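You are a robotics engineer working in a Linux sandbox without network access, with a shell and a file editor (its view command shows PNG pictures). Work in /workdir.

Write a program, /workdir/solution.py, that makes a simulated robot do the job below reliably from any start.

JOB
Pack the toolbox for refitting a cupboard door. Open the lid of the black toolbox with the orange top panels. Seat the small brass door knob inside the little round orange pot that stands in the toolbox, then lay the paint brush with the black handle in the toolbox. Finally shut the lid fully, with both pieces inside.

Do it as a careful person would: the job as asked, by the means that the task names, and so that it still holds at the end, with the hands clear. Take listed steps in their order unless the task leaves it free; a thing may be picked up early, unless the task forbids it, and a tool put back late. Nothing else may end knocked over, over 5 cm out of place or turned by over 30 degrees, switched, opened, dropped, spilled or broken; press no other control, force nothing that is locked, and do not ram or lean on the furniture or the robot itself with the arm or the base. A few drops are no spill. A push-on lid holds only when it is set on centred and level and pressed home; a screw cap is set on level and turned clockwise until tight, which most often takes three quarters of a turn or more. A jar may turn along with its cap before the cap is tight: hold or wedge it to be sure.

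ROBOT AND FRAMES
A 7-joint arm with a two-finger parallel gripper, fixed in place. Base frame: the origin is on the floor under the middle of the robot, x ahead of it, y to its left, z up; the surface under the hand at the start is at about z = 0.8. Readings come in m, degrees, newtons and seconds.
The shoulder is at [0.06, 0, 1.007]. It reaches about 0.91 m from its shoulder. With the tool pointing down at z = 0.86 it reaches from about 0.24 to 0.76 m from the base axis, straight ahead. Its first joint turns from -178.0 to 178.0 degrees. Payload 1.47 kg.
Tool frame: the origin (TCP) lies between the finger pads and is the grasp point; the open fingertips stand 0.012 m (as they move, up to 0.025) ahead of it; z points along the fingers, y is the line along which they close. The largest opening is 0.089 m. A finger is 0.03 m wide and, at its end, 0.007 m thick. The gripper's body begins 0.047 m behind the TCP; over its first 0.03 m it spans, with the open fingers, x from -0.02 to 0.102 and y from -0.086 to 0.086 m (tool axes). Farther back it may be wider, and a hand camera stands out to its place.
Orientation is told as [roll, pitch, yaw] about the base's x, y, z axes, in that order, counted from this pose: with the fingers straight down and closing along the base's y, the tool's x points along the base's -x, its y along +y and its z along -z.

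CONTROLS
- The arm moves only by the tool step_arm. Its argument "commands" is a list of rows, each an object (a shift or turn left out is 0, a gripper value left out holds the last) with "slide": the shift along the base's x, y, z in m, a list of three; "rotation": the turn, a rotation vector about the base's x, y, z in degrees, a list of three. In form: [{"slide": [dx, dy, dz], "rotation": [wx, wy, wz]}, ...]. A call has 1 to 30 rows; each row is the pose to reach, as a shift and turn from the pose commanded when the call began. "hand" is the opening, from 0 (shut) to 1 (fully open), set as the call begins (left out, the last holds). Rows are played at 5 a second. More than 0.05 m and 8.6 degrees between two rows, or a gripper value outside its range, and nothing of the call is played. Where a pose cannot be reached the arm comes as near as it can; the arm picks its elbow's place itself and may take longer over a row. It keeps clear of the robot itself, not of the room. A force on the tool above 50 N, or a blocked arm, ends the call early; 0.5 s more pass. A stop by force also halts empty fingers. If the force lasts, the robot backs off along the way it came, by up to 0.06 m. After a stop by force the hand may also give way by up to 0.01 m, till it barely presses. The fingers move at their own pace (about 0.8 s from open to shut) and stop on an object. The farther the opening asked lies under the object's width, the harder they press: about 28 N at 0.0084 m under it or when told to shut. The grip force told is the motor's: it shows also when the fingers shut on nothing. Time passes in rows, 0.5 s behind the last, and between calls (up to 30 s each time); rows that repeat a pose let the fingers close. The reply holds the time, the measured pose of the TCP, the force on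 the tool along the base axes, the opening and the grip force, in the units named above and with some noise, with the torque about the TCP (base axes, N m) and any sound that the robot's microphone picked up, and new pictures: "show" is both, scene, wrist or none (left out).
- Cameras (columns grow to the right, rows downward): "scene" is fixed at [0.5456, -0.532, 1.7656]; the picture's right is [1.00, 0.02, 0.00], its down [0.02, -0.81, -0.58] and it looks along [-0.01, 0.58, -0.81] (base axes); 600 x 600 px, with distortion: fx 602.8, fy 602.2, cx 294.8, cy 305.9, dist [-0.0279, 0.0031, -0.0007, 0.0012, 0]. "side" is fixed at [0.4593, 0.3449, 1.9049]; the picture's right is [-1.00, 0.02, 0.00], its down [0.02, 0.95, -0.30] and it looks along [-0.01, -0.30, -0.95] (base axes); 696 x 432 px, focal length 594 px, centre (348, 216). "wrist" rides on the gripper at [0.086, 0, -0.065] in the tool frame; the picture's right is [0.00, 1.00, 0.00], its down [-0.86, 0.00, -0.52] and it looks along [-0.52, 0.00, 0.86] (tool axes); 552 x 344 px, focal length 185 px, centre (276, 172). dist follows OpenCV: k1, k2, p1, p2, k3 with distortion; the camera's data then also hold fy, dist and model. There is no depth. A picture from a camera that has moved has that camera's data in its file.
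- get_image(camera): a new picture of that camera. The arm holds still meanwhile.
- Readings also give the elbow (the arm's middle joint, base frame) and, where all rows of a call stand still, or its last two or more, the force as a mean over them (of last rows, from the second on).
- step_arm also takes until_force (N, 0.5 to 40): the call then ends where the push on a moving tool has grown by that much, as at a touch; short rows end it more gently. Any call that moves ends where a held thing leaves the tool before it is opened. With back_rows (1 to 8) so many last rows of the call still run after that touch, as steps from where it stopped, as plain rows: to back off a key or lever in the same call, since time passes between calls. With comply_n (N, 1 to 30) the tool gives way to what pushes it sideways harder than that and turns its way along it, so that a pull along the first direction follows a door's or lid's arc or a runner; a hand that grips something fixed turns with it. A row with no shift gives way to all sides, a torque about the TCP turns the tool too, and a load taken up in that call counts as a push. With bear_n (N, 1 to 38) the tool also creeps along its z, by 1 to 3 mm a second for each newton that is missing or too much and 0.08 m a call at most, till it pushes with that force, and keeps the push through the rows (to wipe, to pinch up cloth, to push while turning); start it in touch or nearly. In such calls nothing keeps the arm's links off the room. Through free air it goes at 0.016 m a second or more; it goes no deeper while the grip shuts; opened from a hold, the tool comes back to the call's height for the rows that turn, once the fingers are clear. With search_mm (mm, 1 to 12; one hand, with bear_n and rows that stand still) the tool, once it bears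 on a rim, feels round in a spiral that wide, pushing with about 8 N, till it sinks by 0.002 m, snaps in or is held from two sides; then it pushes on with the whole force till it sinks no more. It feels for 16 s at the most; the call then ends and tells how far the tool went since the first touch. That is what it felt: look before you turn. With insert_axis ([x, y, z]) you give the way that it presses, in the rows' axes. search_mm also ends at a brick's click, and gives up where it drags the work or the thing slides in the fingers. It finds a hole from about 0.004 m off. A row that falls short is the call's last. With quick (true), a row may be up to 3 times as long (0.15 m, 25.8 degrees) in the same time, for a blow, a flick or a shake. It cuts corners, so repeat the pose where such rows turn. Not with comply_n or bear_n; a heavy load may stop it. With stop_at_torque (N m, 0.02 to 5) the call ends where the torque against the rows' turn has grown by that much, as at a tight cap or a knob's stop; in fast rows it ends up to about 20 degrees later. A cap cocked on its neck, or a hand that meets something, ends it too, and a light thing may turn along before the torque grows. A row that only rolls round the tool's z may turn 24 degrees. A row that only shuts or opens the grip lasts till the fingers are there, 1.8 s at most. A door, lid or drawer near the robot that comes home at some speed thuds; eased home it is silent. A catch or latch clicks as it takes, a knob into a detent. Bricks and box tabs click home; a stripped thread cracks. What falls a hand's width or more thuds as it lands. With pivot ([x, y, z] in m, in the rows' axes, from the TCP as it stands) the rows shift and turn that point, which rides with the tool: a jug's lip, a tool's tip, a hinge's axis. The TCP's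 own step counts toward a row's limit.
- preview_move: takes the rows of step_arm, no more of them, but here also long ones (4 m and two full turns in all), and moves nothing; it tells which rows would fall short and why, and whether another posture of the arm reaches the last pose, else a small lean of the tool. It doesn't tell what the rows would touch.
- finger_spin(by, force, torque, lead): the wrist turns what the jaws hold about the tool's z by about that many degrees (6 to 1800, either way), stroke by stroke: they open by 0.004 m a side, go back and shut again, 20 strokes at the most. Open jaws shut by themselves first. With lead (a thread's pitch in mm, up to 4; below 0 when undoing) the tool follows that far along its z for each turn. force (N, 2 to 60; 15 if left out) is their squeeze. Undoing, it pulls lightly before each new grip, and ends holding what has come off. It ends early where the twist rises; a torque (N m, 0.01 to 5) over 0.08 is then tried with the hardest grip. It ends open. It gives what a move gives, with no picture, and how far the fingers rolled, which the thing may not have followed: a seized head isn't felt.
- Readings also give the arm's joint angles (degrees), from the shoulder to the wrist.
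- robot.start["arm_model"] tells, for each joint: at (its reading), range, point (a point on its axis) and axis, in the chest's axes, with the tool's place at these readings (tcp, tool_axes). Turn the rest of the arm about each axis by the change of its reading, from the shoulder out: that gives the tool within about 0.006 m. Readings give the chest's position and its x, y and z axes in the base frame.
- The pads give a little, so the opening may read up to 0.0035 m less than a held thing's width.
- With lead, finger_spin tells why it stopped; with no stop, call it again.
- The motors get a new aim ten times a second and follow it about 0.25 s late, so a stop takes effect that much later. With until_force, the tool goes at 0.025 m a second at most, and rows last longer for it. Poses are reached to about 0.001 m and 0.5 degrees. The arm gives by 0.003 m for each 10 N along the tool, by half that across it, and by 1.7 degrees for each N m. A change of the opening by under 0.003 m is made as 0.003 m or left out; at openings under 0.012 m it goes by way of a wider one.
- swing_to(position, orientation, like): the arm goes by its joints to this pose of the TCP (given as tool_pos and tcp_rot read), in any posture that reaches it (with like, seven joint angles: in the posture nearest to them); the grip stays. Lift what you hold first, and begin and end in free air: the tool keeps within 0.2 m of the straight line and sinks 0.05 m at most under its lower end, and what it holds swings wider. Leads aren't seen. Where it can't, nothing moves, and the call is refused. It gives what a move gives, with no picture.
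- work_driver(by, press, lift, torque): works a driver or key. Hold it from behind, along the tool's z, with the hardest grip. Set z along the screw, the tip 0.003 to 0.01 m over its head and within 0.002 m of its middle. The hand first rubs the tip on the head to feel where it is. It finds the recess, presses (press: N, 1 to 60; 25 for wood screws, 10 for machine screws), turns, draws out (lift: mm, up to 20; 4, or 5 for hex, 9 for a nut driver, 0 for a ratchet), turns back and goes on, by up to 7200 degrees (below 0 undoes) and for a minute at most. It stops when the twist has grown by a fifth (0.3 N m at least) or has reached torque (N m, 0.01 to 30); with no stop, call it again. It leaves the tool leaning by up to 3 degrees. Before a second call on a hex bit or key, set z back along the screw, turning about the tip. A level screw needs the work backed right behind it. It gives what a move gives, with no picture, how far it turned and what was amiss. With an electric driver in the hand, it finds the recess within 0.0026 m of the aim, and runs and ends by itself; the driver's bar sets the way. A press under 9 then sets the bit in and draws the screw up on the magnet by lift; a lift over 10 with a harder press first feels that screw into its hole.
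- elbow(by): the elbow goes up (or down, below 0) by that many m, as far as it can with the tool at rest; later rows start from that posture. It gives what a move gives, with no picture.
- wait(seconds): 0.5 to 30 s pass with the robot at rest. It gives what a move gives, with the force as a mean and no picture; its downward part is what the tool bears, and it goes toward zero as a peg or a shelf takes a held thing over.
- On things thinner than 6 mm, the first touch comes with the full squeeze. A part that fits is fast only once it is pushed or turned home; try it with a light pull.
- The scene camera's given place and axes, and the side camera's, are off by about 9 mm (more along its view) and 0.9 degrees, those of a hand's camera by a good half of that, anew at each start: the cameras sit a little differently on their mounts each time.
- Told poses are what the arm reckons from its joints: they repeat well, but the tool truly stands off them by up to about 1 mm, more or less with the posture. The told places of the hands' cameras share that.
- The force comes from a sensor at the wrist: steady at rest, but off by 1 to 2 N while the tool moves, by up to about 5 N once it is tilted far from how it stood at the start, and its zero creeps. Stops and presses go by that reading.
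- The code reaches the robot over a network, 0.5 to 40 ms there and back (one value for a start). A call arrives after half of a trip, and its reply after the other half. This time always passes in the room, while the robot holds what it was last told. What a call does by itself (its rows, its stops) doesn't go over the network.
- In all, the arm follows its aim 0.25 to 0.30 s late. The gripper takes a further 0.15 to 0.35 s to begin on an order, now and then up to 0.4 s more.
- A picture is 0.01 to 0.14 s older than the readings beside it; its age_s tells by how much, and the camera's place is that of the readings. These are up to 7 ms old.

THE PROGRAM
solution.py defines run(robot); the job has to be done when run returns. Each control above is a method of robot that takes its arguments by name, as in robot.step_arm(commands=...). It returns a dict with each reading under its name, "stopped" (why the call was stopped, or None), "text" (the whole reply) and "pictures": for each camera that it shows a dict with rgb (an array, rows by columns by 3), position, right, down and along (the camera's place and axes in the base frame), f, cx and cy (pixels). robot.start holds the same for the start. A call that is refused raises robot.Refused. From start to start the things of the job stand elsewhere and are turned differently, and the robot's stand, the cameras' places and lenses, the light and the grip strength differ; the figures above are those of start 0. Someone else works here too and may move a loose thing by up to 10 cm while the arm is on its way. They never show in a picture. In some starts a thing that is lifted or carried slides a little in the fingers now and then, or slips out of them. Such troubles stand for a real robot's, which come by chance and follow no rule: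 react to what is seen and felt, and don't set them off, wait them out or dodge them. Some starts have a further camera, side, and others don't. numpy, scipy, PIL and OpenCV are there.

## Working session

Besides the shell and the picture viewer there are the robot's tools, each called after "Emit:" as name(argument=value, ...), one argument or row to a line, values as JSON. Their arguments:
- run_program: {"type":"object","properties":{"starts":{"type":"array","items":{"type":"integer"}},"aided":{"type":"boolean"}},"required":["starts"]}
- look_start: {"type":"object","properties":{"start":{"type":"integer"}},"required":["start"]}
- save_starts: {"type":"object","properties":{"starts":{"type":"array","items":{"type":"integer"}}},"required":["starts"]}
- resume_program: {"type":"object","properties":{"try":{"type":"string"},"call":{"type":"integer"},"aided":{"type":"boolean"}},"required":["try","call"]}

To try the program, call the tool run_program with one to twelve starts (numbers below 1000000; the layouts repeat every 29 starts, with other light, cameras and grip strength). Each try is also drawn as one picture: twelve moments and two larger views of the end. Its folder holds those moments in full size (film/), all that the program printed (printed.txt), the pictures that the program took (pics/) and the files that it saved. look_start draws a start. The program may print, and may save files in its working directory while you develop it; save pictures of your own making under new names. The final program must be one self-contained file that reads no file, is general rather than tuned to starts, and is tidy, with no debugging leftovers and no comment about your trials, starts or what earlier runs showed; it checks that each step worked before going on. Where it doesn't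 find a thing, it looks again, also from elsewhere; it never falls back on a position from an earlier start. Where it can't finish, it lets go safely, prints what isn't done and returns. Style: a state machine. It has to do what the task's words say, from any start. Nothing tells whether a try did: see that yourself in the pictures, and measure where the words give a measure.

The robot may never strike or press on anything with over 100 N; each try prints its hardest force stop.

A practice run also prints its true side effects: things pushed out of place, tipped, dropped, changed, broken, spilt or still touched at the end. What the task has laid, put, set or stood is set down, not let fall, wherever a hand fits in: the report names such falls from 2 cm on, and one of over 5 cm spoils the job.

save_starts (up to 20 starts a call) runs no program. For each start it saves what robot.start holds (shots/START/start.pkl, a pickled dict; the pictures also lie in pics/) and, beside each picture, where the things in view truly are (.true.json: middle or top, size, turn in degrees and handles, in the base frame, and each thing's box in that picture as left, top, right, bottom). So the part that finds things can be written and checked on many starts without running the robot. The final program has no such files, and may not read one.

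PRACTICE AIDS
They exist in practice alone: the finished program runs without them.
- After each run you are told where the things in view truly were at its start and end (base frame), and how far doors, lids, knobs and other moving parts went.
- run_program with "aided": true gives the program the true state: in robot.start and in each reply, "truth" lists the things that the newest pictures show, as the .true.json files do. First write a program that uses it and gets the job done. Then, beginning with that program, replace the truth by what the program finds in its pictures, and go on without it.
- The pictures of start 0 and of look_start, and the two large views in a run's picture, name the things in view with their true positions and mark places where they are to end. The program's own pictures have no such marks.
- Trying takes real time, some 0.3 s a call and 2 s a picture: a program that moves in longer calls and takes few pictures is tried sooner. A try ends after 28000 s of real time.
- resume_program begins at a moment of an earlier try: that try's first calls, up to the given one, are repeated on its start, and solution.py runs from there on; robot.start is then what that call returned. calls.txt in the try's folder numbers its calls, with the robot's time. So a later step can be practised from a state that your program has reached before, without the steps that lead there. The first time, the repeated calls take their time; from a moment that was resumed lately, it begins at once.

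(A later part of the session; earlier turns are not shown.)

Emit:
run_program(
  starts=[102,103,107,109,112,113,114,115],
  aided=true,
)

```text
start 102: the program ran to its end; ended at 193 s after 123 calls; force stops 0; side effects: none; picture: runs/017_start102/film.png
truly, at the start (base frame, m): toolbox lid middle [0.364, -0.314, 0.935], turned to -0.0 degrees (shut 0.0, open 105.0); cupboard knob middle [0.787, -0.238, 0.817], turned -3.0 degrees; back box middle [0.247, -0.271, 0.828], turned 72.0 degrees; paint brush middle [0.569, -0.08, 0.808], turned 137.0 degrees; toolbox middle [0.364, -0.315, 0.857], turned 162.0 degrees
truly, at the end (base frame, m): toolbox lid middle [0.364, -0.315, 0.935], turned to -0.0 degrees (shut 0.0, open 105.0); cupboard knob middle [0.249, -0.269, 0.827], turned -161.0 degrees; back box middle [0.248, -0.269, 0.828], turned 72.0 degrees; paint brush middle [0.373, -0.367, 0.814], turned 162.0 degrees; toolbox middle [0.364, -0.315, 0.857], turned 162.0 degrees; cross screwdriver middle [0.431, -0.337, 0.821], turned 162.0 degrees; paint brush middle [0.515, -0.12, 0.808], turned 132.0 degrees; paper strip middle [0.549, -0.115, 0.8], its own corners [[0.622, -0.283, 0.8], [0.717, -0.188, 0.8], [0.477, 0.053, 0.8], [0.381, -0.043, 0.8]], 100% lying open; ultrasonic bath start button middle [0.596, -0.554, 0.881], slid to -0.0 (shut 0.0, open 0.004)
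truly, parts that move: toolbox lid turns from 0 (shut) to 105 (open) degrees: -0 at the start, -0 to 105 on the way, -0 at the end; ultrasonic bath start button slides from 0 (shut) to 4 (open) mm: -0 at the start, -0 to -0 on the way, -0 at the end
281 s real, 193 sim

start 103: the program ran to its end; ended at 201 s after 128 calls; force stops 0; side effects: none; picture: runs/017_start103/film.png
truly, at the start (base frame, m): toolbox lid middle [0.323, -0.391, 0.935], turned to -0.0 degrees (shut 0.0, open 105.0); cupboard knob middle [0.887, -0.214, 0.817], turned -166.0 degrees; paint brush middle [0.569, -0.08, 0.808], turned 137.0 degrees; toolbox middle [0.323, -0.391, 0.857], turned -86.0 degrees
truly, at the end (base frame, m): toolbox lid middle [0.323, -0.391, 0.935], turned to -0.0 degrees (shut 0.0, open 105.0); cupboard knob middle [0.342, -0.513, 0.827], turned 39.0 degrees; paint brush middle [0.271, -0.371, 0.814], turned -85.0 degrees; toolbox middle [0.323, -0.391, 0.857], turned -86.0 degrees; ultrasonic bath start button middle [0.596, -0.554, 0.881], slid to -0.0 (shut 0.0, open 0.004); paint brush middle [0.517, -0.119, 0.808], turned 133.0 degrees; paper strip middle [0.552, -0.114, 0.8], its own corners [[0.628, -0.28, 0.8], [0.721, -0.183, 0.8], [0.476, 0.053, 0.8], [0.382, -0.045, 0.8]], 100% lying open
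truly, parts that move: toolbox lid turns from 0 (shut) to 105 (open) degrees: -0 at the start, -0 to 105 on the way, -0 at the end; ultrasonic bath start button slides from 0 (shut) to 4 (open) mm: -0 at the start, -0 to -0 on the way, -0 at the end
294 s real, 201 sim

start 107: the program ran to its end; ended at 181 s after 120 calls; force stops 0; side effects: none; picture: runs/017_start107/film.png
truly, at the start (base frame, m): toolbox lid middle [0.321, -0.356, 0.935], turned to -0.0 degrees (shut 0.0, open 105.0); cupboard knob middle [0.894, -0.178, 0.817], turned -130.0 degrees; paint brush middle [0.569, -0.08, 0.808], turned 137.0 degrees; toolbox middle [0.32, -0.356, 0.857], turned 119.0 degrees
truly, at the end (base frame, m): toolbox lid middle [0.32, -0.356, 0.935], turned to -0.0 degrees (shut 0.0, open 105.0); cupboard knob middle [0.279, -0.242, 0.827], turned 76.0 degrees; paint brush middle [0.293, -0.399, 0.814], turned 119.0 degrees; toolbox middle [0.32, -0.356, 0.857], turned 119.0 degrees; paint brush middle [0.517, -0.119, 0.808], turned 133.0 degrees; ultrasonic bath start button middle [0.596, -0.554, 0.881], slid to -0.0 (shut 0.0, open 0.004); paper strip middle [0.551, -0.114, 0.8], its own corners [[0.627, -0.281, 0.8], [0.72, -0.184, 0.8], [0.476, 0.053, 0.8], [0.382, -0.044, 0.8]], 100% lying open; ultrasonic bath middle [0.647, -0.619, 0.855], turned 135.0 degrees
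truly, parts that move: toolbox lid turns from 0 (shut) to 105 (open) degrees: -0 at the start, -0 to 105 on the way, -0 at the end; ultrasonic bath start button slides from 0 (shut) to 4 (open) mm: -0 at the start, -0 to -0 on the way, -0 at the end
264 s real, 181 sim

start 109: the program ran to its end; ended at 205 s after 128 calls; force stops 0; side effects: none; picture: runs/017_start109/film.png
truly, at the start (base frame, m): toolbox lid middle [0.334, -0.263, 0.935], turned to -0.0 degrees (shut 0.0, open 105.0); cupboard knob middle [0.944, -0.12, 0.817], turned -64.0 degrees; paint brush middle [0.604, -0.045, 0.808], turned 137.0 degrees; toolbox middle [0.334, -0.264, 0.857], turned 176.0 degrees
truly, at the end (base frame, m): toolbox lid middle [0.335, -0.264, 0.935], turned to -0.0 degrees (shut 0.0, open 105.0); cupboard knob middle [0.22, -0.237, 0.827], turned 143.0 degrees; paint brush middle [0.356, -0.31, 0.814], turned 177.0 degrees; toolbox middle [0.335, -0.264, 0.857], turned 176.0 degrees; paint brush middle [0.548, -0.085, 0.808], turned 131.0 degrees; paper strip middle [0.582, -0.081, 0.8], its own corners [[0.652, -0.25, 0.8], [0.749, -0.157, 0.8], [0.513, 0.088, 0.8], [0.416, -0.006, 0.8]], 100% lying open
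truly, parts that move: toolbox lid turns from 0 (shut) to 105 (open) degrees: -0 at the start, -0 to 105 on the way, -0 at the end; ultrasonic bath start button slides from 0 (shut) to 4 (open) mm: -0 at the start, -0 to -0 on the way, -0 at the end; fuse tester switch turns from 0 (shut) to 56 (open) degrees: -0 at the start, -0 to -0 on the way, -0 at the end
301 s real, 205 sim

start 112: the program ran to its end; ended at 198 s after 131 calls; force stops 0; side effects: none; picture: runs/017_start112/film.png
truly, at the start (base frame, m): toolbox lid middle [0.591, -0.15, 0.935], turned to -0.0 degrees (shut 0.0, open 105.0); cupboard knob middle [0.561, -0.648, 0.817], turned 105.0 degrees; paint brush middle [0.677, -0.475, 0.808], turned -124.0 degrees; toolbox middle [0.591, -0.15, 0.857], turned 41.0 degrees; ultrasonic bath start button middle [0.295, -0.384, 0.881], slid to -0.0 (shut 0.0, open 0.004); ultrasonic bath plug middle [0.051, -0.362, 0.93], turned 45.0 degrees; ultrasonic bath middle [0.23, -0.435, 0.855], turned 45.0 degrees; ultrasonic bath cord middle [0.096, -0.389, 0.827]
truly, at the end (base frame, m): toolbox lid middle [0.49, -0.023, 1.022], turned to 105.0 degrees (shut 0.0, open 105.0); cupboard knob middle [0.694, -0.079, 0.827], turned -100.0 degrees; back box middle [0.693, -0.07, 0.828], turned -50.0 degrees; paint brush middle [0.538, -0.127, 0.814], turned 41.0 degrees; toolbox middle [0.594, -0.146, 0.857], turned 40.0 degrees; cross screwdriver middle [0.541, -0.191, 0.821], turned 40.0 degrees; paint brush middle [0.729, -0.303, 0.808], turned 42.0 degrees; paper strip middle [0.733, -0.337, 0.8], its own corners [[0.565, -0.409, 0.8], [0.661, -0.505, 0.8], [0.901, -0.264, 0.8], [0.806, -0.169, 0.8]], 100% lying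 open
truly, parts that move: toolbox lid turns from 0 (shut) to 105 (open) degrees: -0 at the start, -0 to 105 on the way, 105 at the end; ultrasonic bath start button slides from 0 (shut) to 4 (open) mm: -0 at the start, -0 to -0 on the way, -0 at the end; fuse tester switch turns from 0 (shut) to 56 (open) degrees: -0 at the start, -0 to -0 on the way, -0 at the end; hot air station switch turns from 0 (shut) to 56 (open) degrees: -0 at the start, -0 to -0 on the way, -0 at the end; hot air station heat dial turns from 0 (shut) to 180 (open) degrees: 0 at the start, 0 to 0 on the way, 0 at the end
287 s real, 198 sim

start 113: the program ran to its end; ended at 179 s after 121 calls; force stops 0; side effects: none; picture: runs/017_start113/film.png
truly, at the start (base frame, m): toolbox lid middle [0.841, -0.037, 0.935], turned to -0.0 degrees (shut 0.0, open 105.0); cupboard knob middle [0.333, 0.298, 0.817], turned 176.0 degrees; paint brush middle [0.455, -0.041, 0.808], turned -88.0 degrees; toolbox middle [0.841, -0.037, 0.857], turned 168.0 degrees; paint kettle middle [0.317, -0.12, 0.843], turned 180.0 degrees; stirring stick middle [0.34, 0.105, 0.803], turned -109.0 degrees; paper sheet middle [0.315, 0.075, 0.8], its own corners [[0.387, 0.192, 0.8], [0.201, 0.153, 0.8], [0.242, -0.043, 0.8], [0.428, -0.003, 0.801]], 100% lying open; stirring stick middle [0.304, 0.117, 0.803], turned -109.0 degrees; paper strip middle [0.493, -0.03, 0.8], its own corners [[0.561, 0.14, 0.8], [0.426, 0.14, 0.8], [0.425, -0.2, 0.8], [0.56, -0.2, 0.8]], 100% lying open
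truly, at the end (base frame, m): toolbox lid middle [0.841, -0.037, 0.935], turned to -0.0 degrees (shut 0.0, open 105.0); cupboard knob middle [0.724, -0.006, 0.827], turned -122.0 degrees; paint brush middle [0.858, -0.085, 0.814], turned -18.0 degrees; toolbox middle [0.841, -0.037, 0.857], turned 168.0 degrees; cross screwdriver middle [0.91, -0.051, 0.821], turned 168.0 degrees; ultrasonic bath start button middle [0.77, 0.313, 0.881], slid to -0.0 (shut 0.0, open 0.004); paint brush middle [0.52, -0.051, 0.808], turned -93.0 degrees; paper strip middle [0.493, -0.03, 0.8], its own corners [[0.561, 0.14, 0.8], [0.426, 0.14, 0.8], [0.425, -0.2, 0.8], [0.56, -0.2, 0.8]], 100% lying open; ultrasonic bath middle [0.78, 0.395, 0.855], turned -90.0 degrees
truly, parts that move: toolbox lid turns from 0 (shut) to 105 (open) degrees: -0 at the start, -0 to 105 on the way, -0 at the end; ultrasonic bath start button slides from 0 (shut) to 4 (open) mm: -0 at the start, -0 to -0 on the way, -0 at the end; fuse tester switch turns from 0 (shut) to 56 (open) degrees: -0 at the start, -0 to -0 on the way, -0 at the end
264 s real, 179 sim

start 114: the program ran to its end; ended at 92 s after 70 calls; force stops 0; side effects: none; picture: runs/017_start114/film.png
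truly, at the start (base frame, m): toolbox lid middle [0.118, -0.526, 0.935], turned to -0.0 degrees (shut 0.0, open 105.0); cupboard knob middle [0.345, -0.676, 0.817], turned 89.0 degrees; paint brush middle [0.395, -0.459, 0.808], turned 92.0 degrees; toolbox middle [0.118, -0.526, 0.857], turned -93.0 degrees
truly, at the end (base frame, m): toolbox lid middle [0.279, -0.534, 1.022], turned to 105.0 degrees (shut 0.0, open 105.0); cupboard knob middle [0.345, -0.676, 0.817], turned 89.0 degrees; back box middle [0.107, -0.65, 0.828], turned 177.0 degrees; paint brush middle [0.395, -0.459, 0.808], turned 92.0 degrees; toolbox middle [0.118, -0.526, 0.857], turned -93.0 degrees; paper strip middle [0.357, -0.47, 0.8], its own corners [[0.289, -0.64, 0.8], [0.424, -0.64, 0.8], [0.425, -0.3, 0.8], [0.29, -0.3, 0.8]], 100% lying open; stirring stick middle [0.51, -0.605, 0.803], turned 71.0 degrees; paper sheet middle [0.535, -0.575, 0.8], its own corners [[0.463, -0.692, 0.8], [0.649, -0.653, 0.8], [0.608, -0.458, 0.8], [0.422, -0.497, 0.801]], 100% lying open; paint brush middle [0.33, -0.449, 0.808], turned 87.0 degrees; stirring stick middle [0.546, -0.617, 0.803], turned 71.0 degrees; paint kettle middle [0.533, -0.38, 0.843], turned 0.0 degrees; stirring stick middle [0.582, -0.629, 0.803], turned 73.0 degrees; cross screwdriver middle [0.121, -0.456, 0.821], turned -93.0 degrees; finished tray middle [0.33, -0.91, 0.82], turned 90.0 degrees; ultrasonic bath start button middle [0.08, -0.813, 0.881], slid to -0.0 (shut 0.0, open 0.004)
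truly, parts that move: toolbox lid turns from 0 (shut) to 105 (open) degrees: -0 at the start, -0 to 105 on the way, 105 at the end; ultrasonic bath start button slides from 0 (shut) to 4 (open) mm: -0 at the start, -0 to -0 on the way, -0 at the end
fetch_knob the knob is out of reach
125 s real, 92 sim

start 115: the program ran to its end; ended at 157 s after 107 calls; force stops 0; side effects: none; picture: runs/017_start115/film.png
truly, at the start (base frame, m): toolbox lid middle [0.61, -0.011, 0.935], turned to -0.0 degrees (shut 0.0, open 105.0); cupboard knob middle [0.688, -0.605, 0.817], turned 162.0 degrees; back box middle [0.734, 0.006, 0.828], turned -80.0 degrees; paint brush middle [0.839, -0.286, 0.808], turned 47.0 degrees; toolbox middle [0.61, -0.011, 0.857], turned 10.0 degrees; ultrasonic bath start button middle [0.366, -0.313, 0.881], slid to -0.0 (shut 0.0, open 0.004); ultrasonic bath plug middle [0.122, -0.291, 0.93], turned 45.0 degrees; ultrasonic bath middle [0.301, -0.364, 0.855], turned 45.0 degrees; ultrasonic bath cord middle [0.166, -0.319, 0.827]
truly, at the end (base frame, m): toolbox lid middle [0.583, 0.149, 1.022], turned to 105.0 degrees (shut 0.0, open 105.0); cupboard knob middle [0.733, 0.002, 0.827], turned -62.0 degrees; back box middle [0.735, 0.006, 0.828], turned -80.0 degrees; paint brush middle [0.602, 0.038, 0.814], turned 18.0 degrees; toolbox middle [0.61, -0.01, 0.857], turned 10.0 degrees; paint brush middle [0.8, -0.232, 0.808], turned 42.0 degrees; paper strip middle [0.804, -0.267, 0.8], its own corners [[0.636, -0.339, 0.8], [0.732, -0.435, 0.8], [0.972, -0.194, 0.8], [0.876, -0.099, 0.8]], 100% lying open; stirring stick middle [0.817, -0.47, 0.803], turned 26.0 degrees; paint kettle middle [0.992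, -0.327, 0.843], turned -45.0 degrees; paper sheet middle [0.856, -0.467, 0.8], its own corners [[0.722, -0.499, 0.8], [0.881, -0.603, 0.8], [0.99, -0.435, 0.8], [0.831, -0.331, 0.801]], 100% lying open; cross screwdriver middle [0.541, -0.022, 0.821], turned 10.0 degrees; stirring stick middle [0.834, -0.504, 0.803], turned 26.0 degrees; stirring stick middle [0.851, -0.538, 0.803], turned 28.0 degrees; ultrasonic bath start button middle [0.366, -0.313, 0.881], slid to -0.0 (shut 0.0, open 0.004)
truly, parts that move: toolbox lid turns from 0 (shut) to 105 (open) degrees: -0 at the start, -0 to 105 on the way, 105 at the end; ultrasonic bath start button slides from 0 (shut) to 4 (open) mm: -0 at the start, -0 to -0 on the way, -0 at the end; fuse tester switch turns from 0 (shut) to 56 (open) degrees: -0 at the start, -0 to -0 on the way, -0 at the end; hot air station switch turns from 0 (shut) to 56 (open) degrees: -0 at the start, -0 to -0 on the way, -0 at the end; hot air station heat dial turns from 0 (shut) to 180 (open) degrees: 0 at the start, 0 to 0 on the way, 0 at the end
fetch_brush the brush was not found
242 s real, 157 sim
```

```bash
cd /workdir/my; ls; wc -l src/*; cat mk.sh
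```

```text
__pycache__
armov.py
bad_loop.txt
bench.pkl
build.sh
c60.pkl
cal.pkl
dat.py
dry.py
fit0.py
inside.txt
kin.py
kin0.py
lay.py
lib.py
m0.png
m1.png
m1.py
m2.png
mk.sh
sheet.py
sol.py
src
st.pkl
st.py
stub.py
stub0.py
sw.pkl
sw.py
t1.py
t10.py
t11.py
t12.py
t13.py
t14.py
t15.py
t16.py
t17.py
t18.py
t19.py
t2.py
t20.py
t21.py
t22.py
t3.py
t4.py
t5.py
t6.py
t7.py
t8.py
t9.py
truth.py
v.png
v1.png
v2.png
x17.pkl
  210 src/a_head.py
  214 src/b_world.py
  177 src/c_arm.py
  153 src/d_box.py
  114 src/e_room.py
  237 src/f_things.py
  146 src/h_plan.py
  193 src/j_job.py
   38 src/x_dev.py
 1482 total
#!/bin/sh
cd /workdir/my; cat src/[a-w]_*.py > sol.py; cat sol.py src/x_dev.py > /workdir/solution.py; python -m py_compile /workdir/solution.py
```

```bash
cd /workdir/my; cat src/a_head.py src/b_world.py
```

```text
"""Packs the toolbox: lid open, brass knob into the orange pot, black brush into the box, lid shut."""
import copy

import cv2
import numpy as np
from scipy import ndimage
from scipy.optimize import least_squares
from scipy.spatial.transform import Rotation

BENCH = 0.8
UP = np.array([0.0, 0.0, 1.0])
FULL_OPENING = 0.089
rad = np.radians


class Setback(Exception):
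    """A step did not work out; the state machine decides what to try next."""


# ---------------------------------------------------------------- geometry

def unit(v):
    v = np.asarray(v, float)
    return v / np.maximum(np.linalg.norm(v, axis=-1, keepdims=True), 1e-12)


def level(angle):
    """Horizontal unit vectors with the given headings."""
    return np.stack([np.cos(angle), np.sin(angle), np.zeros_like(angle)], -1)


def turn(axis, angle):
    """Rotation matrices about the given axes; broadcasts."""
    vector = np.asarray(axis, float) * np.asarray(angle, float)[..., None]
    return Rotation.from_rotvec(vector.reshape(-1, 3)).as_matrix().reshape(vector.shape + (3,))


def turn_between(target, source):
    """Rotation vectors that take the source frames to the target frames."""
    m = target @ np.swapaxes(source, -1, -2)
    v = 0.5 * np.stack([m[..., 2, 1] - m[..., 1, 2], m[..., 0, 2] - m[..., 2, 0], m[..., 1, 0] - m[..., 0, 1]], -1)
    sine = np.linalg.norm(v, axis=-1, keepdims=True)
    cosine = (np.trace(m, axis1=-2, axis2=-1)[..., None] - 1) / 2
    return v * np.arctan2(sine, cosine) / np.maximum(sine, 1e-9)


def hand_frame(heading, pitch=0.0, roll=0.0):
    """Tool axes with the camera towards heading; pitch leans the fingers that way, roll across it."""
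    heading, pitch, roll = np.broadcast_arrays(heading, pitch, roll)
    return turn(UP, heading) @ turn([1, 0, 0], roll) @ turn([0, -1, 0], pitch) @ np.diag([1.0, -1.0, -1.0])


def apply(frames, vectors):
    return (frames @ np.asarray(vectors, float)[..., None])[..., 0]


def wrap(angle):
    return (angle + np.pi) % (2 * np.pi) - np.pi


def combinations(*values):
    return [v.ravel() for v in np.meshgrid(*values, indexing="ij")]


def rings(*profile):
    """Points on a solid of revolution about z, given as (radius, height) pairs."""
    return np.vstack([r * level(rad(np.arange(0, 360, 15.0))) + z * UP for r, z in profile])


def block_distance(*excess):
    """Signed distance to a block, from how far a point lies outside it along each axis."""
    outside = np.sqrt(sum(np.maximum(e, 0) ** 2 for e in excess))
    return outside + np.minimum(np.maximum.reduce(excess), 0)


def segment_distance(points, a, b):
    offset, along = points - a[:, None], (b - a)[:, None]
    t = np.clip((offset * along).sum(-1) / (along * along).sum(-1), 0, 1)
    return np.linalg.norm(offset - t[..., None] * along, axis=-1)


# ---------------------------------------------------------------- the arm's model

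SHOULDER = np.array([0.06, 0.0, 1.007])
POLE = np.array([-0.11, 0.17])
JOINT_LOW = rad([-172, -113, -172, 30, -172, -92, -172])
JOINT_HIGH = rad([172, 115, 172, 172, 172, 170, 172])
JOINT_OFFSETS = np.array([[0, 0, 0], [0, 0, 0], [0, 0, .293], [.0525, 0, 0], [-.0775, 0, .3425], [0, 0, 0],
                          [-.076, 0, .097]])
FLANGE_TO_TCP = 0.1498
LINK_BALLS = {
    1: [(0, .06, .07, .058), (0, .02, .13, .055), (0, 0, .19, .052)],
    2: [(0, 0, -.06, .052), (.0525, 0, 0, .054)],
    3: [(0, -.07, 0, .054), (-.04, -.07, .045, .052), (-.0775, -.045, .085, .052), (-.0775, 0, .1, .05),
        (-.0775, 0, .15, .048), (-.0775, 0, .19, .046)],
    4: [(0, -.01, -.125, .04), (0, -.04, -.09, .034), (0, -.055, -.05, .036), (0, -.045, 0, .048)],
    5: [(0, 0, 0, .048), (0, .035, 0, .05), (-.04, .01, 0, .048), (-.076, 0, 0, .046), (-.035, .015, .035, .046),
        (-.076, 0, .05, .042), (-.076, 0, .09, .042)]}
ARM_BALLS = sum(map(len, LINK_BALLS.values()))
PALM_BALLS = [(.004, .027, -.07, .027), (.004, -.027, -.07, .027), (.004, 0, -.07, .027), (0, .016, -.115, .037),
              (0, -.016, -.115, .037), (-.038, 0, -.1, .025), (.087, 0, -.082, .028), (.055, 0, -.11, .016),
              (0, 0, -.165, .04)]
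CAMERA_PLACE = np.array([0.086, 0.0, -0.065])
CAMERA_LEAN = rad(31)


def fingertip(opening):
    """How far the fingertips stand ahead of the TCP."""
    return -0.030 + np.sqrt(0.055 ** 2 - (opening / 2 - 0.009) ** 2)


def knuckle(opening):
    return opening / 2 + 0.051 - 0.16 * max(opening - 0.04, 0), fingertip(opening) - 0.068 - 0.2 * max(opening - 0.04, 0)


def hand_balls(opening, load=None):
    """Balls (x, y, z, radius) in the tool frame that fill the palm, the finger links, the pads and the load."""
    tip, half = fingertip(opening), opening / 2
    out, back = knuckle(opening)
    balls = list(PALM_BALLS)
    for side in (1, -1):
        balls += [(0, side * (out - .008), back - .004, .009), (0, side * (half + .012), tip - .046, .014)]
    for side, x in zip(*combinations([1, -1], [1, -1])):
        balls += [(x * .012, side * (half + .0035), tip - .004, .004), (x * .009, side * (half + .0065), tip - .02, .007)]
    return np.array(balls) if load is None else np.vstack([balls, load])


def forward(q):
    """Joint origins, link frames, TCP and tool axes for joint angles q of shape (..., 7)."""
    q = np.asarray(q, float)
    frame = np.broadcast_to(np.eye(3), q.shape[:-1] + (3, 3))
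    place = np.broadcast_to(SHOULDER, q.shape[:-1] + (3,))
    places, frames = [], []
    for i, offset in enumerate(JOINT_OFFSETS):
        x, y, z = frame[..., 0], frame[..., 1], frame[..., 2]
        place = place + offset[0] * x + offset[2] * z
        c, s = np.cos(q[..., i, None]), np.sin(q[..., i, None])
        frame = np.stack([c * x - s * z, y, c * z + s * x] if i % 2 else [c * x + s * y, c * y - s * x, z], -1)
        places.append(place)
        frames.append(frame)
    return places, frames, place + FLANGE_TO_TCP * frame[..., 2], frame * [-1, -1, 1]


def inverse(q, place, axes, steps, keep_swivel=False):
    """Least joint motion from q to a tool pose, as the robot makes it; also tells where the pose is met."""
    for step in range(steps + 1):
        places, frames, tcp, tool = forward(q)
        error = np.concatenate([place - tcp, 0.3 * turn_between(axes, tool)], -1)
        if step == steps:
            break
        joint_axes = np.stack([f[..., 1 if i % 2 else 2] for i, f in enumerate(frames)], -2)
        rows = np.concatenate([np.cross(joint_axes, tcp[..., None, :] - np.stack(places, -2)), 0.3 * joint_axes], -1)
        if keep_swivel:
            rows[..., 2, :] = 0
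        gram = np.swapaxes(rows, -1, -2) @ rows + 3e-5 * np.eye(6)
        change = (rows @ np.linalg.solve(gram, error[..., None]))[..., 0]
        q = q + change * np.minimum(1, 0.5 / np.maximum(np.abs(change).max(-1, keepdims=True), 1e-9))
        q[..., 3] = np.maximum(q[..., 3], rad(26))
    return q, np.linalg.norm(error, axis=-1) < 1e-3


def within_limits(q):
    return ((q > JOINT_LOW) & (q < JOINT_HIGH)).all(-1)


def postures(place, axes, swivels=(0, 40, -40)):
    """Elbow-up joint solutions for tool poses; returns the pose each belongs to, and the solutions."""
    index, flip, swivel = combinations(np.arange(len(place)), [1, -1], rad(swivels))
    along = axes[index, :, 2]
    flange = place[index] - 0.2468 * along - SHOULDER
    inward = unit(0.15 * UP - flange * [1, 1, 0] - 0.5 * flange * UP)
    wrist = flange + 0.076 * flip[:, None] * unit(inward - along * (inward * along).sum(-1, keepdims=True))
    near = np.linalg.norm(wrist, axis=1) < 0.67
    index, flip, swivel, wrist = index[near], flip[near], swivel[near], wrist[near]
    span, upper, fore = np.clip(np.linalg.norm(wrist, axis=1), 0.1, 0.64), 0.2977, 0.3512
    q = np.zeros((len(index), 7))
    q[:, 3] = np.arccos((span ** 2 - upper ** 2 - fore ** 2) / (2 * upper * fore)) + rad(22.9)
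    q[:, 1] = (np.arctan2(np.hypot(wrist[:, 0], wrist[:, 1]), wrist[:, 2]) - rad(10.2)
               - np.arccos(np.clip((span ** 2 + upper ** 2 - fore ** 2) / (2 * span * upper), -1, 1)))
    q[:, 2] = swivel
    reached = forward(q)[0][4] - SHOULDER
    q[:, 0] = np.arctan2(wrist[:, 1], wrist[:, 0]) - np.arctan2(reached[:, 1], reached[:, 0])
    m = np.swapaxes(forward(q)[1][3], -1, -2) @ (axes[index] * [-1, -1, 1])
    q[:, 4] = np.arctan2(flip * m[:, 1, 2], flip * m[:, 0, 2])
    q[:, 5] = flip * np.arccos(np.clip(m[:, 2, 2], -1, 1))
    q[:, 6] = np.arctan2(flip * m[:, 2, 1], -flip * m[:, 2, 0])
    q, met = inverse(q, place[index], axes[index], 9, keep_swivel=True)
    q = wrap(q)
    good = met & within_limits(q)
    return index[good], q[good]


def ball_centres(q, tool_balls):
    places, frames, tcp, tool = forward(q)
    parts = [(places[i], frames[i], np.array(balls)) for i, balls in LINK_BALLS.items()] + [(tcp, tool, tool_balls)]
    centres = [p[:, None] + np.swapaxes(f @ b[:, :3].T, 1, 2) for p, f, b in parts]
    return np.concatenate(centres, 1).astype("f4"), np.concatenate([b[:, 3] for _, _, b in parts]).astype("f4")


def own_room(centres, radii):
    """Least gap between the arm and itself, its stand and the camera pole."""
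    x, y, z = np.moveaxis(centres, -1, 0)
    gap = (np.hypot(x - POLE[0], y - POLE[1]) - 0.05 - radii).min(1)
    outer = slice(15, ARM_BALLS + len(PALM_BALLS) + 4)
    column = np.sqrt((x - SHOULDER[0]) ** 2 + y ** 2 + np.maximum(z - SHOULDER[2], 0) ** 2) - 0.08 - radii
    gap = np.minimum(gap, column[:, 15:].min(1))
    for a, b, part in ((0, 3, outer), (8, 11, slice(ARM_BALLS, None))):
        distance = segment_distance(centres[:, part], centres[:, a], centres[:, b]) - 0.068 - radii[part]
        gap = np.minimum(gap, distance.min(1))
    return gap


# ---------------------------------------------------------------- the toolbox and the room

HALF_LENGTH, HALF_WIDTH = 0.213, 0.113
FLOOR, RIM = BENCH + 0.006, BENCH + 0.115
HINGE = np.array([0.0, 0.114, BENCH + 0.117])
HANDLE = np.array([0.0, -0.144, 0.058])
HANDLE_THICKNESS = 0.016
LID_OPEN = rad(105)
PANEL_INNER, PANEL_OUTER, PANEL_HALF, PANEL_TOP, RIB_TOP, RIB_PITCH = 0.0809, 0.1895, 0.0746, 0.038, 0.0416, 0.04


class Toolbox:
    """Pose of the toolbox. Its x runs along the handle, its y towards the hinge; the lid's frame starts there."""

    def __init__(self, x, y, yaw, lid=0.0):
        self.centre, self.yaw, self.lid = np.array([x, y, 0.0]), yaw, lid
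        self.axes = turn(UP, yaw)

    def pose(self):
        return np.array([self.centre[0], self.centre[1], self.yaw])

    def to_base(self, points):
        return self.centre + np.asarray(points, float) @ self.axes.T

    def to_local(self, points):
        return (points - self.centre) @ self.axes

    def lid_axes(self, lid=None):
        return self.axes @ turn([-1, 0, 0], self.lid if lid is None else lid)

    def on_lid(self, points, lid=None):
        return self.to_base(HINGE) + apply(self.lid_axes(lid), points)

    def footprint_distance(self, points):
        local = np.abs(self.to_local(points))
        return block_distance(local[..., 0] - HALF_LENGTH, local[..., 1] - HALF_WIDTH)

    def distances(self, points, lid):
        """Distances of points to the walls and lid, and to the handle."""
        x, y, z = np.moveaxis(self.to_local(points).astype("f4"), -1, 0)
        x = np.abs(x)
        ring = np.abs(block_distance(x - HALF_LENGTH + 0.007, np.abs(y) - HALF_WIDTH + 0.007)) - 0.007
        y, height = y - float(HINGE[1]), z - float(HINGE[2])
        c, s = float(np.cos(lid)), float(np.sin(lid))
        across, above = c * y - s * height + 0.114, s * y + c * height
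        slab = block_distance(x - 0.21, np.abs(across) - 0.11, np.abs(above - 0.017) - 0.017)
        panels = block_distance(np.abs(x - 0.135) - 0.055, np.abs(across) - PANEL_HALF, np.abs(above - 0.03) - 0.012)
        handle = block_distance(x - 0.066, np.abs(across + 0.03) - 0.006, np.abs(above - 0.045) - 0.019)
        return np.minimum(block_distance(ring, z - RIM), np.minimum(slab, panels)), handle


CELL = 0.008
GRID_X, GRID_Y = np.meshgrid(np.arange(-0.5, 1.16, CELL), np.arange(-1.1, 1.1, CELL))
GRID = np.stack([GRID_X, GRID_Y, np.full_like(GRID_X, BENCH)], -1)
GRID_RADIUS = np.hypot(GRID_X - SHOULDER[0], GRID_Y)
LEVELS = BENCH + CELL * np.arange(46)
LOW_THINGS, TALLEST = BENCH + 0.028, BENCH + 0.22


def cell_of(points):
    rows = np.clip(np.rint((points[..., 1] - GRID_Y[0, 0]) / CELL), 0, GRID_X.shape[0] - 1)
    columns = np.clip(np.rint((points[..., 0] - GRID_X[0, 0]) / CELL), 0, GRID_X.shape[1] - 1)
    return rows.astype(int), columns.astype(int)


class Room:
    """What the arm must keep clear of: the bench, a height map of the things on it, and the toolbox."""

    def __init__(self):
        self.box, self.contents = None, []
        self.set_heights(np.where(GRID_RADIUS > 0.24, TALLEST, BENCH))

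    def set_heights(self, heights):
        self.heights = heights
        solid = (LEVELS <= heights[..., None]) & (heights[..., None] > LOW_THINGS)
        self.field = (ndimage.distance_transform_edt(~solid) * CELL - CELL / 2).astype("f4")

    def with_box(self, box):
        room = copy.copy(self)
        room.box = box
        return room

    def contents_distance(self, local):
        """Distances of rows of points, in the box's frame, to the things that lie in the box."""
        distance = np.ones(local.shape[:-1])
        for a, b, radius, top in self.contents:
            distance = np.minimum(distance, block_distance(segment_distance(local, a[None], b[None]) - radius,
                                                           local[..., 2] - top))
        return distance

    def spare(self, centres, radii, arm_balls, lid=None, close=False, on_handle=False):
        """Room to spare for rows of balls (the arm's, the hand's, then a load's), beyond a safety margin.

        close: for close work, where the hand, whose place is known best, needs less room to spare than the arm.
        on_handle: the fingers may touch the handle.
        """
        palm, fingers, pads = arm_balls, arm_balls + len(PALM_BALLS), arm_balls + len(PALM_BALLS) + 4
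        margin, weight = np.zeros(len(radii), "f4"), np.ones(len(radii), "f4")
        margin[:palm], margin[palm:fingers], margin[fingers:pads] = 0.01, 0.003, 0.001
        if close:
            weight[palm:], weight[fingers:], weight[pads:] = 2, 3, 6
        z = centres[..., 2]
        layer = np.clip(np.rint((z - BENCH) / CELL), 0, len(LEVELS) - 1).astype(int)
        distance = self.field[cell_of(centres) + (layer,)] + np.maximum(z - LEVELS[-1], 0)
        low = fingers if close else len(radii)
        distance[:, :low] = np.minimum(distance[:, :low], z[:, :low] - BENCH - 0.012)
        if self.box is not None:
            body, handle = self.box.distances(centres, self.box.lid if lid is None else lid)
            if on_handle:
                handle[:, fingers:] = 1
            else:
                body[:, palm:] = np.minimum(body[:, palm:], self.contents_distance(self.box.to_local(centres[:, palm:])))
            distance = np.minimum(distance, np.minimum(body, handle))
        return ((distance - radii - margin) * weight).min(1)

    def hand_gap(self, place, axes, opening, load=None, **options):
        balls = hand_balls(opening, load)
        return self.spare(place[:, None] + np.swapaxes(axes @ balls[:, :3].T, 1, 2), balls[:, 3], 0, **options)

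    def gap(self, q, opening, load=None, **options):
        """Room to spare for each posture of the arm; load holds the balls of a held thing in the tool frame."""
        centres, radii = ball_centres(q, hand_balls(opening, load))
        return np.minimum(self.spare(centres, radii, ARM_BALLS, **options), own_room(centres, radii))


# ---------------------------------------------------------------- planning

JOINT_WEIGHTS = np.array([1.0, 1.0, 0.6, 0.8, 0.5, 0.5, 0.25])


def strain(q):
    """Cost of postures near joint limits, a straight elbow or a straight wrist."""
    slack = np.minimum(q - JOINT_LOW, JOINT_HIGH - q)
    return (np.maximum(0.35 - slack, 0) ** 2).sum(-1) * 8 + 0.5 * np.maximum(0.25 - np.abs(q[..., 5]), 0)


def motions(room, stations, cost, now=None, keep=800, enough=0.02, swivels=(0, 40, -40)):
    """Tests several tool paths, and finds the best posture for each one that the arm can follow.

    stations: one (places, axes, gap arguments) for each pose along the paths, the hardest end first.
    Returns a list of (index of the path, postures along it, cost), cheapest first.
    """
    hopeful = np.argsort(cost)
    for place, axes, arguments in stations:
        if len(hopeful):
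            hopeful = hopeful[room.hand_gap(place[hopeful], axes[hopeful], **arguments) > 0]
    hopeful = hopeful[np.linalg.norm(stations[0][0][hopeful] - 0.2468 * stations[0][1][hopeful, :, 2] - SHOULDER, axis=1) < 0.73]
    hopeful = hopeful[:3 * keep]
    if not len(hopeful):
        return []
    index, q = postures(stations[0][0][hopeful], stations[0][1][hopeful], swivels)
    index = hopeful[index]
    least, worst, track = np.full(len(q), enough), np.zeros(len(q)), q[:, None][:, :0]
    for count, (place, axes, arguments) in enumerate(stations):
        if not len(index):
            return []
        q, met = inverse(q, place[index], axes[index], 4 if count else 0)
        least = np.minimum(least, room.gap(q, **arguments))
        worst = np.maximum(worst, strain(q))
        track = np.concatenate([track, q[:, None]], 1)
        total = cost[index] + worst + 1.2 * (1 - least / enough) ** 2 + 0.15 * np.abs(track[:, 0, 2])
        if now is not None:
            total += 0.1 * np.linalg.norm((q - now) * JOINT_WEIGHTS, axis=1)
        order = np.argsort(total)
        order = order[(met & within_limits(q) & (least > 0))[order]][:keep if count else 3 * keep]
        index, q, least, worst, track, total = (a[order] for a in (index, q, least, worst, track, total))
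    return [(index[i], track[i], total[i]) for i in np.sort(np.unique(index, return_index=True)[1])]


def route(room, start, goal, opening, load):
    """Joint waypoints from start to goal whose straight connections stay clear, or None."""
    wanted = 0.025
    end_gaps = room.gap(np.array([start, goal]), opening, load)

    def length(a, b):
        return np.linalg.norm((a - b) * JOINT_WEIGHTS, axis=-1)

    def spare(q):
        need = np.minimum(end_gaps[0] - 0.002 + 0.05 * length(q, start), end_gaps[1] - 0.002 + 0.05 * length(q, goal))
        return room.gap(q, opening, load) - np.minimum(need, wanted)

    def open_between(a, b):
        a, b = np.broadcast_arrays(a, b)
        free = np.ones(len(a), bool)
        count = int(length(a, b).max() / 0.05) + 2
        for fractions in np.array_split(np.random.default_rng(0).permutation(np.linspace(0, 1, count)), 4):
            if free.any() and len(fractions):
                q = a[free, None] + fractions[:, None] * (b - a)[free, None]
                free[free] = spare(q.reshape(-1, 7)).reshape(len(q), -1).min(1) > 0
        return free

    if open_between(start[None], goal[None])[0]:
        return [goal]
    rng = np.random.default_rng(1)
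    for spread in (0.6, 1.0, 1.6):
        nodes = start + rng.uniform(-0.2, 1.2, (900, 1)).clip(0, 1) * (goal - start)
        nodes += spread * rng.uniform(0.3, 1, (900, 1)) * (
            rng.normal(size=(900, 7)) * rad([22, 22, 12, 25, 20, 25, 25]) - rad([0, 18, 0, 0, 0, 0, 0]))
        nodes = nodes[within_limits(nodes)]
        nodes = nodes[spare(nodes) > 0.005]
        nodes = nodes[np.argsort(length(nodes, start) + length(nodes, goal))][:300]
        if not len(nodes):
            continue
        first, last = open_between(start[None], nodes), open_between(nodes, goal[None])
        if (first & last).any():
            return [nodes[first & last][0], goal]
        if first.any() and last.any():
            a, b = (rng.choice(nodes[side], 400) for side in (first, last))
            total = np.where(open_between(a, b), length(start, a) + length(a, b) + length(b, goal), np.inf)
            if np.isfinite(total.min()):
                return [a[total.argmin()], b[total.argmin()], goal]
    return None
```

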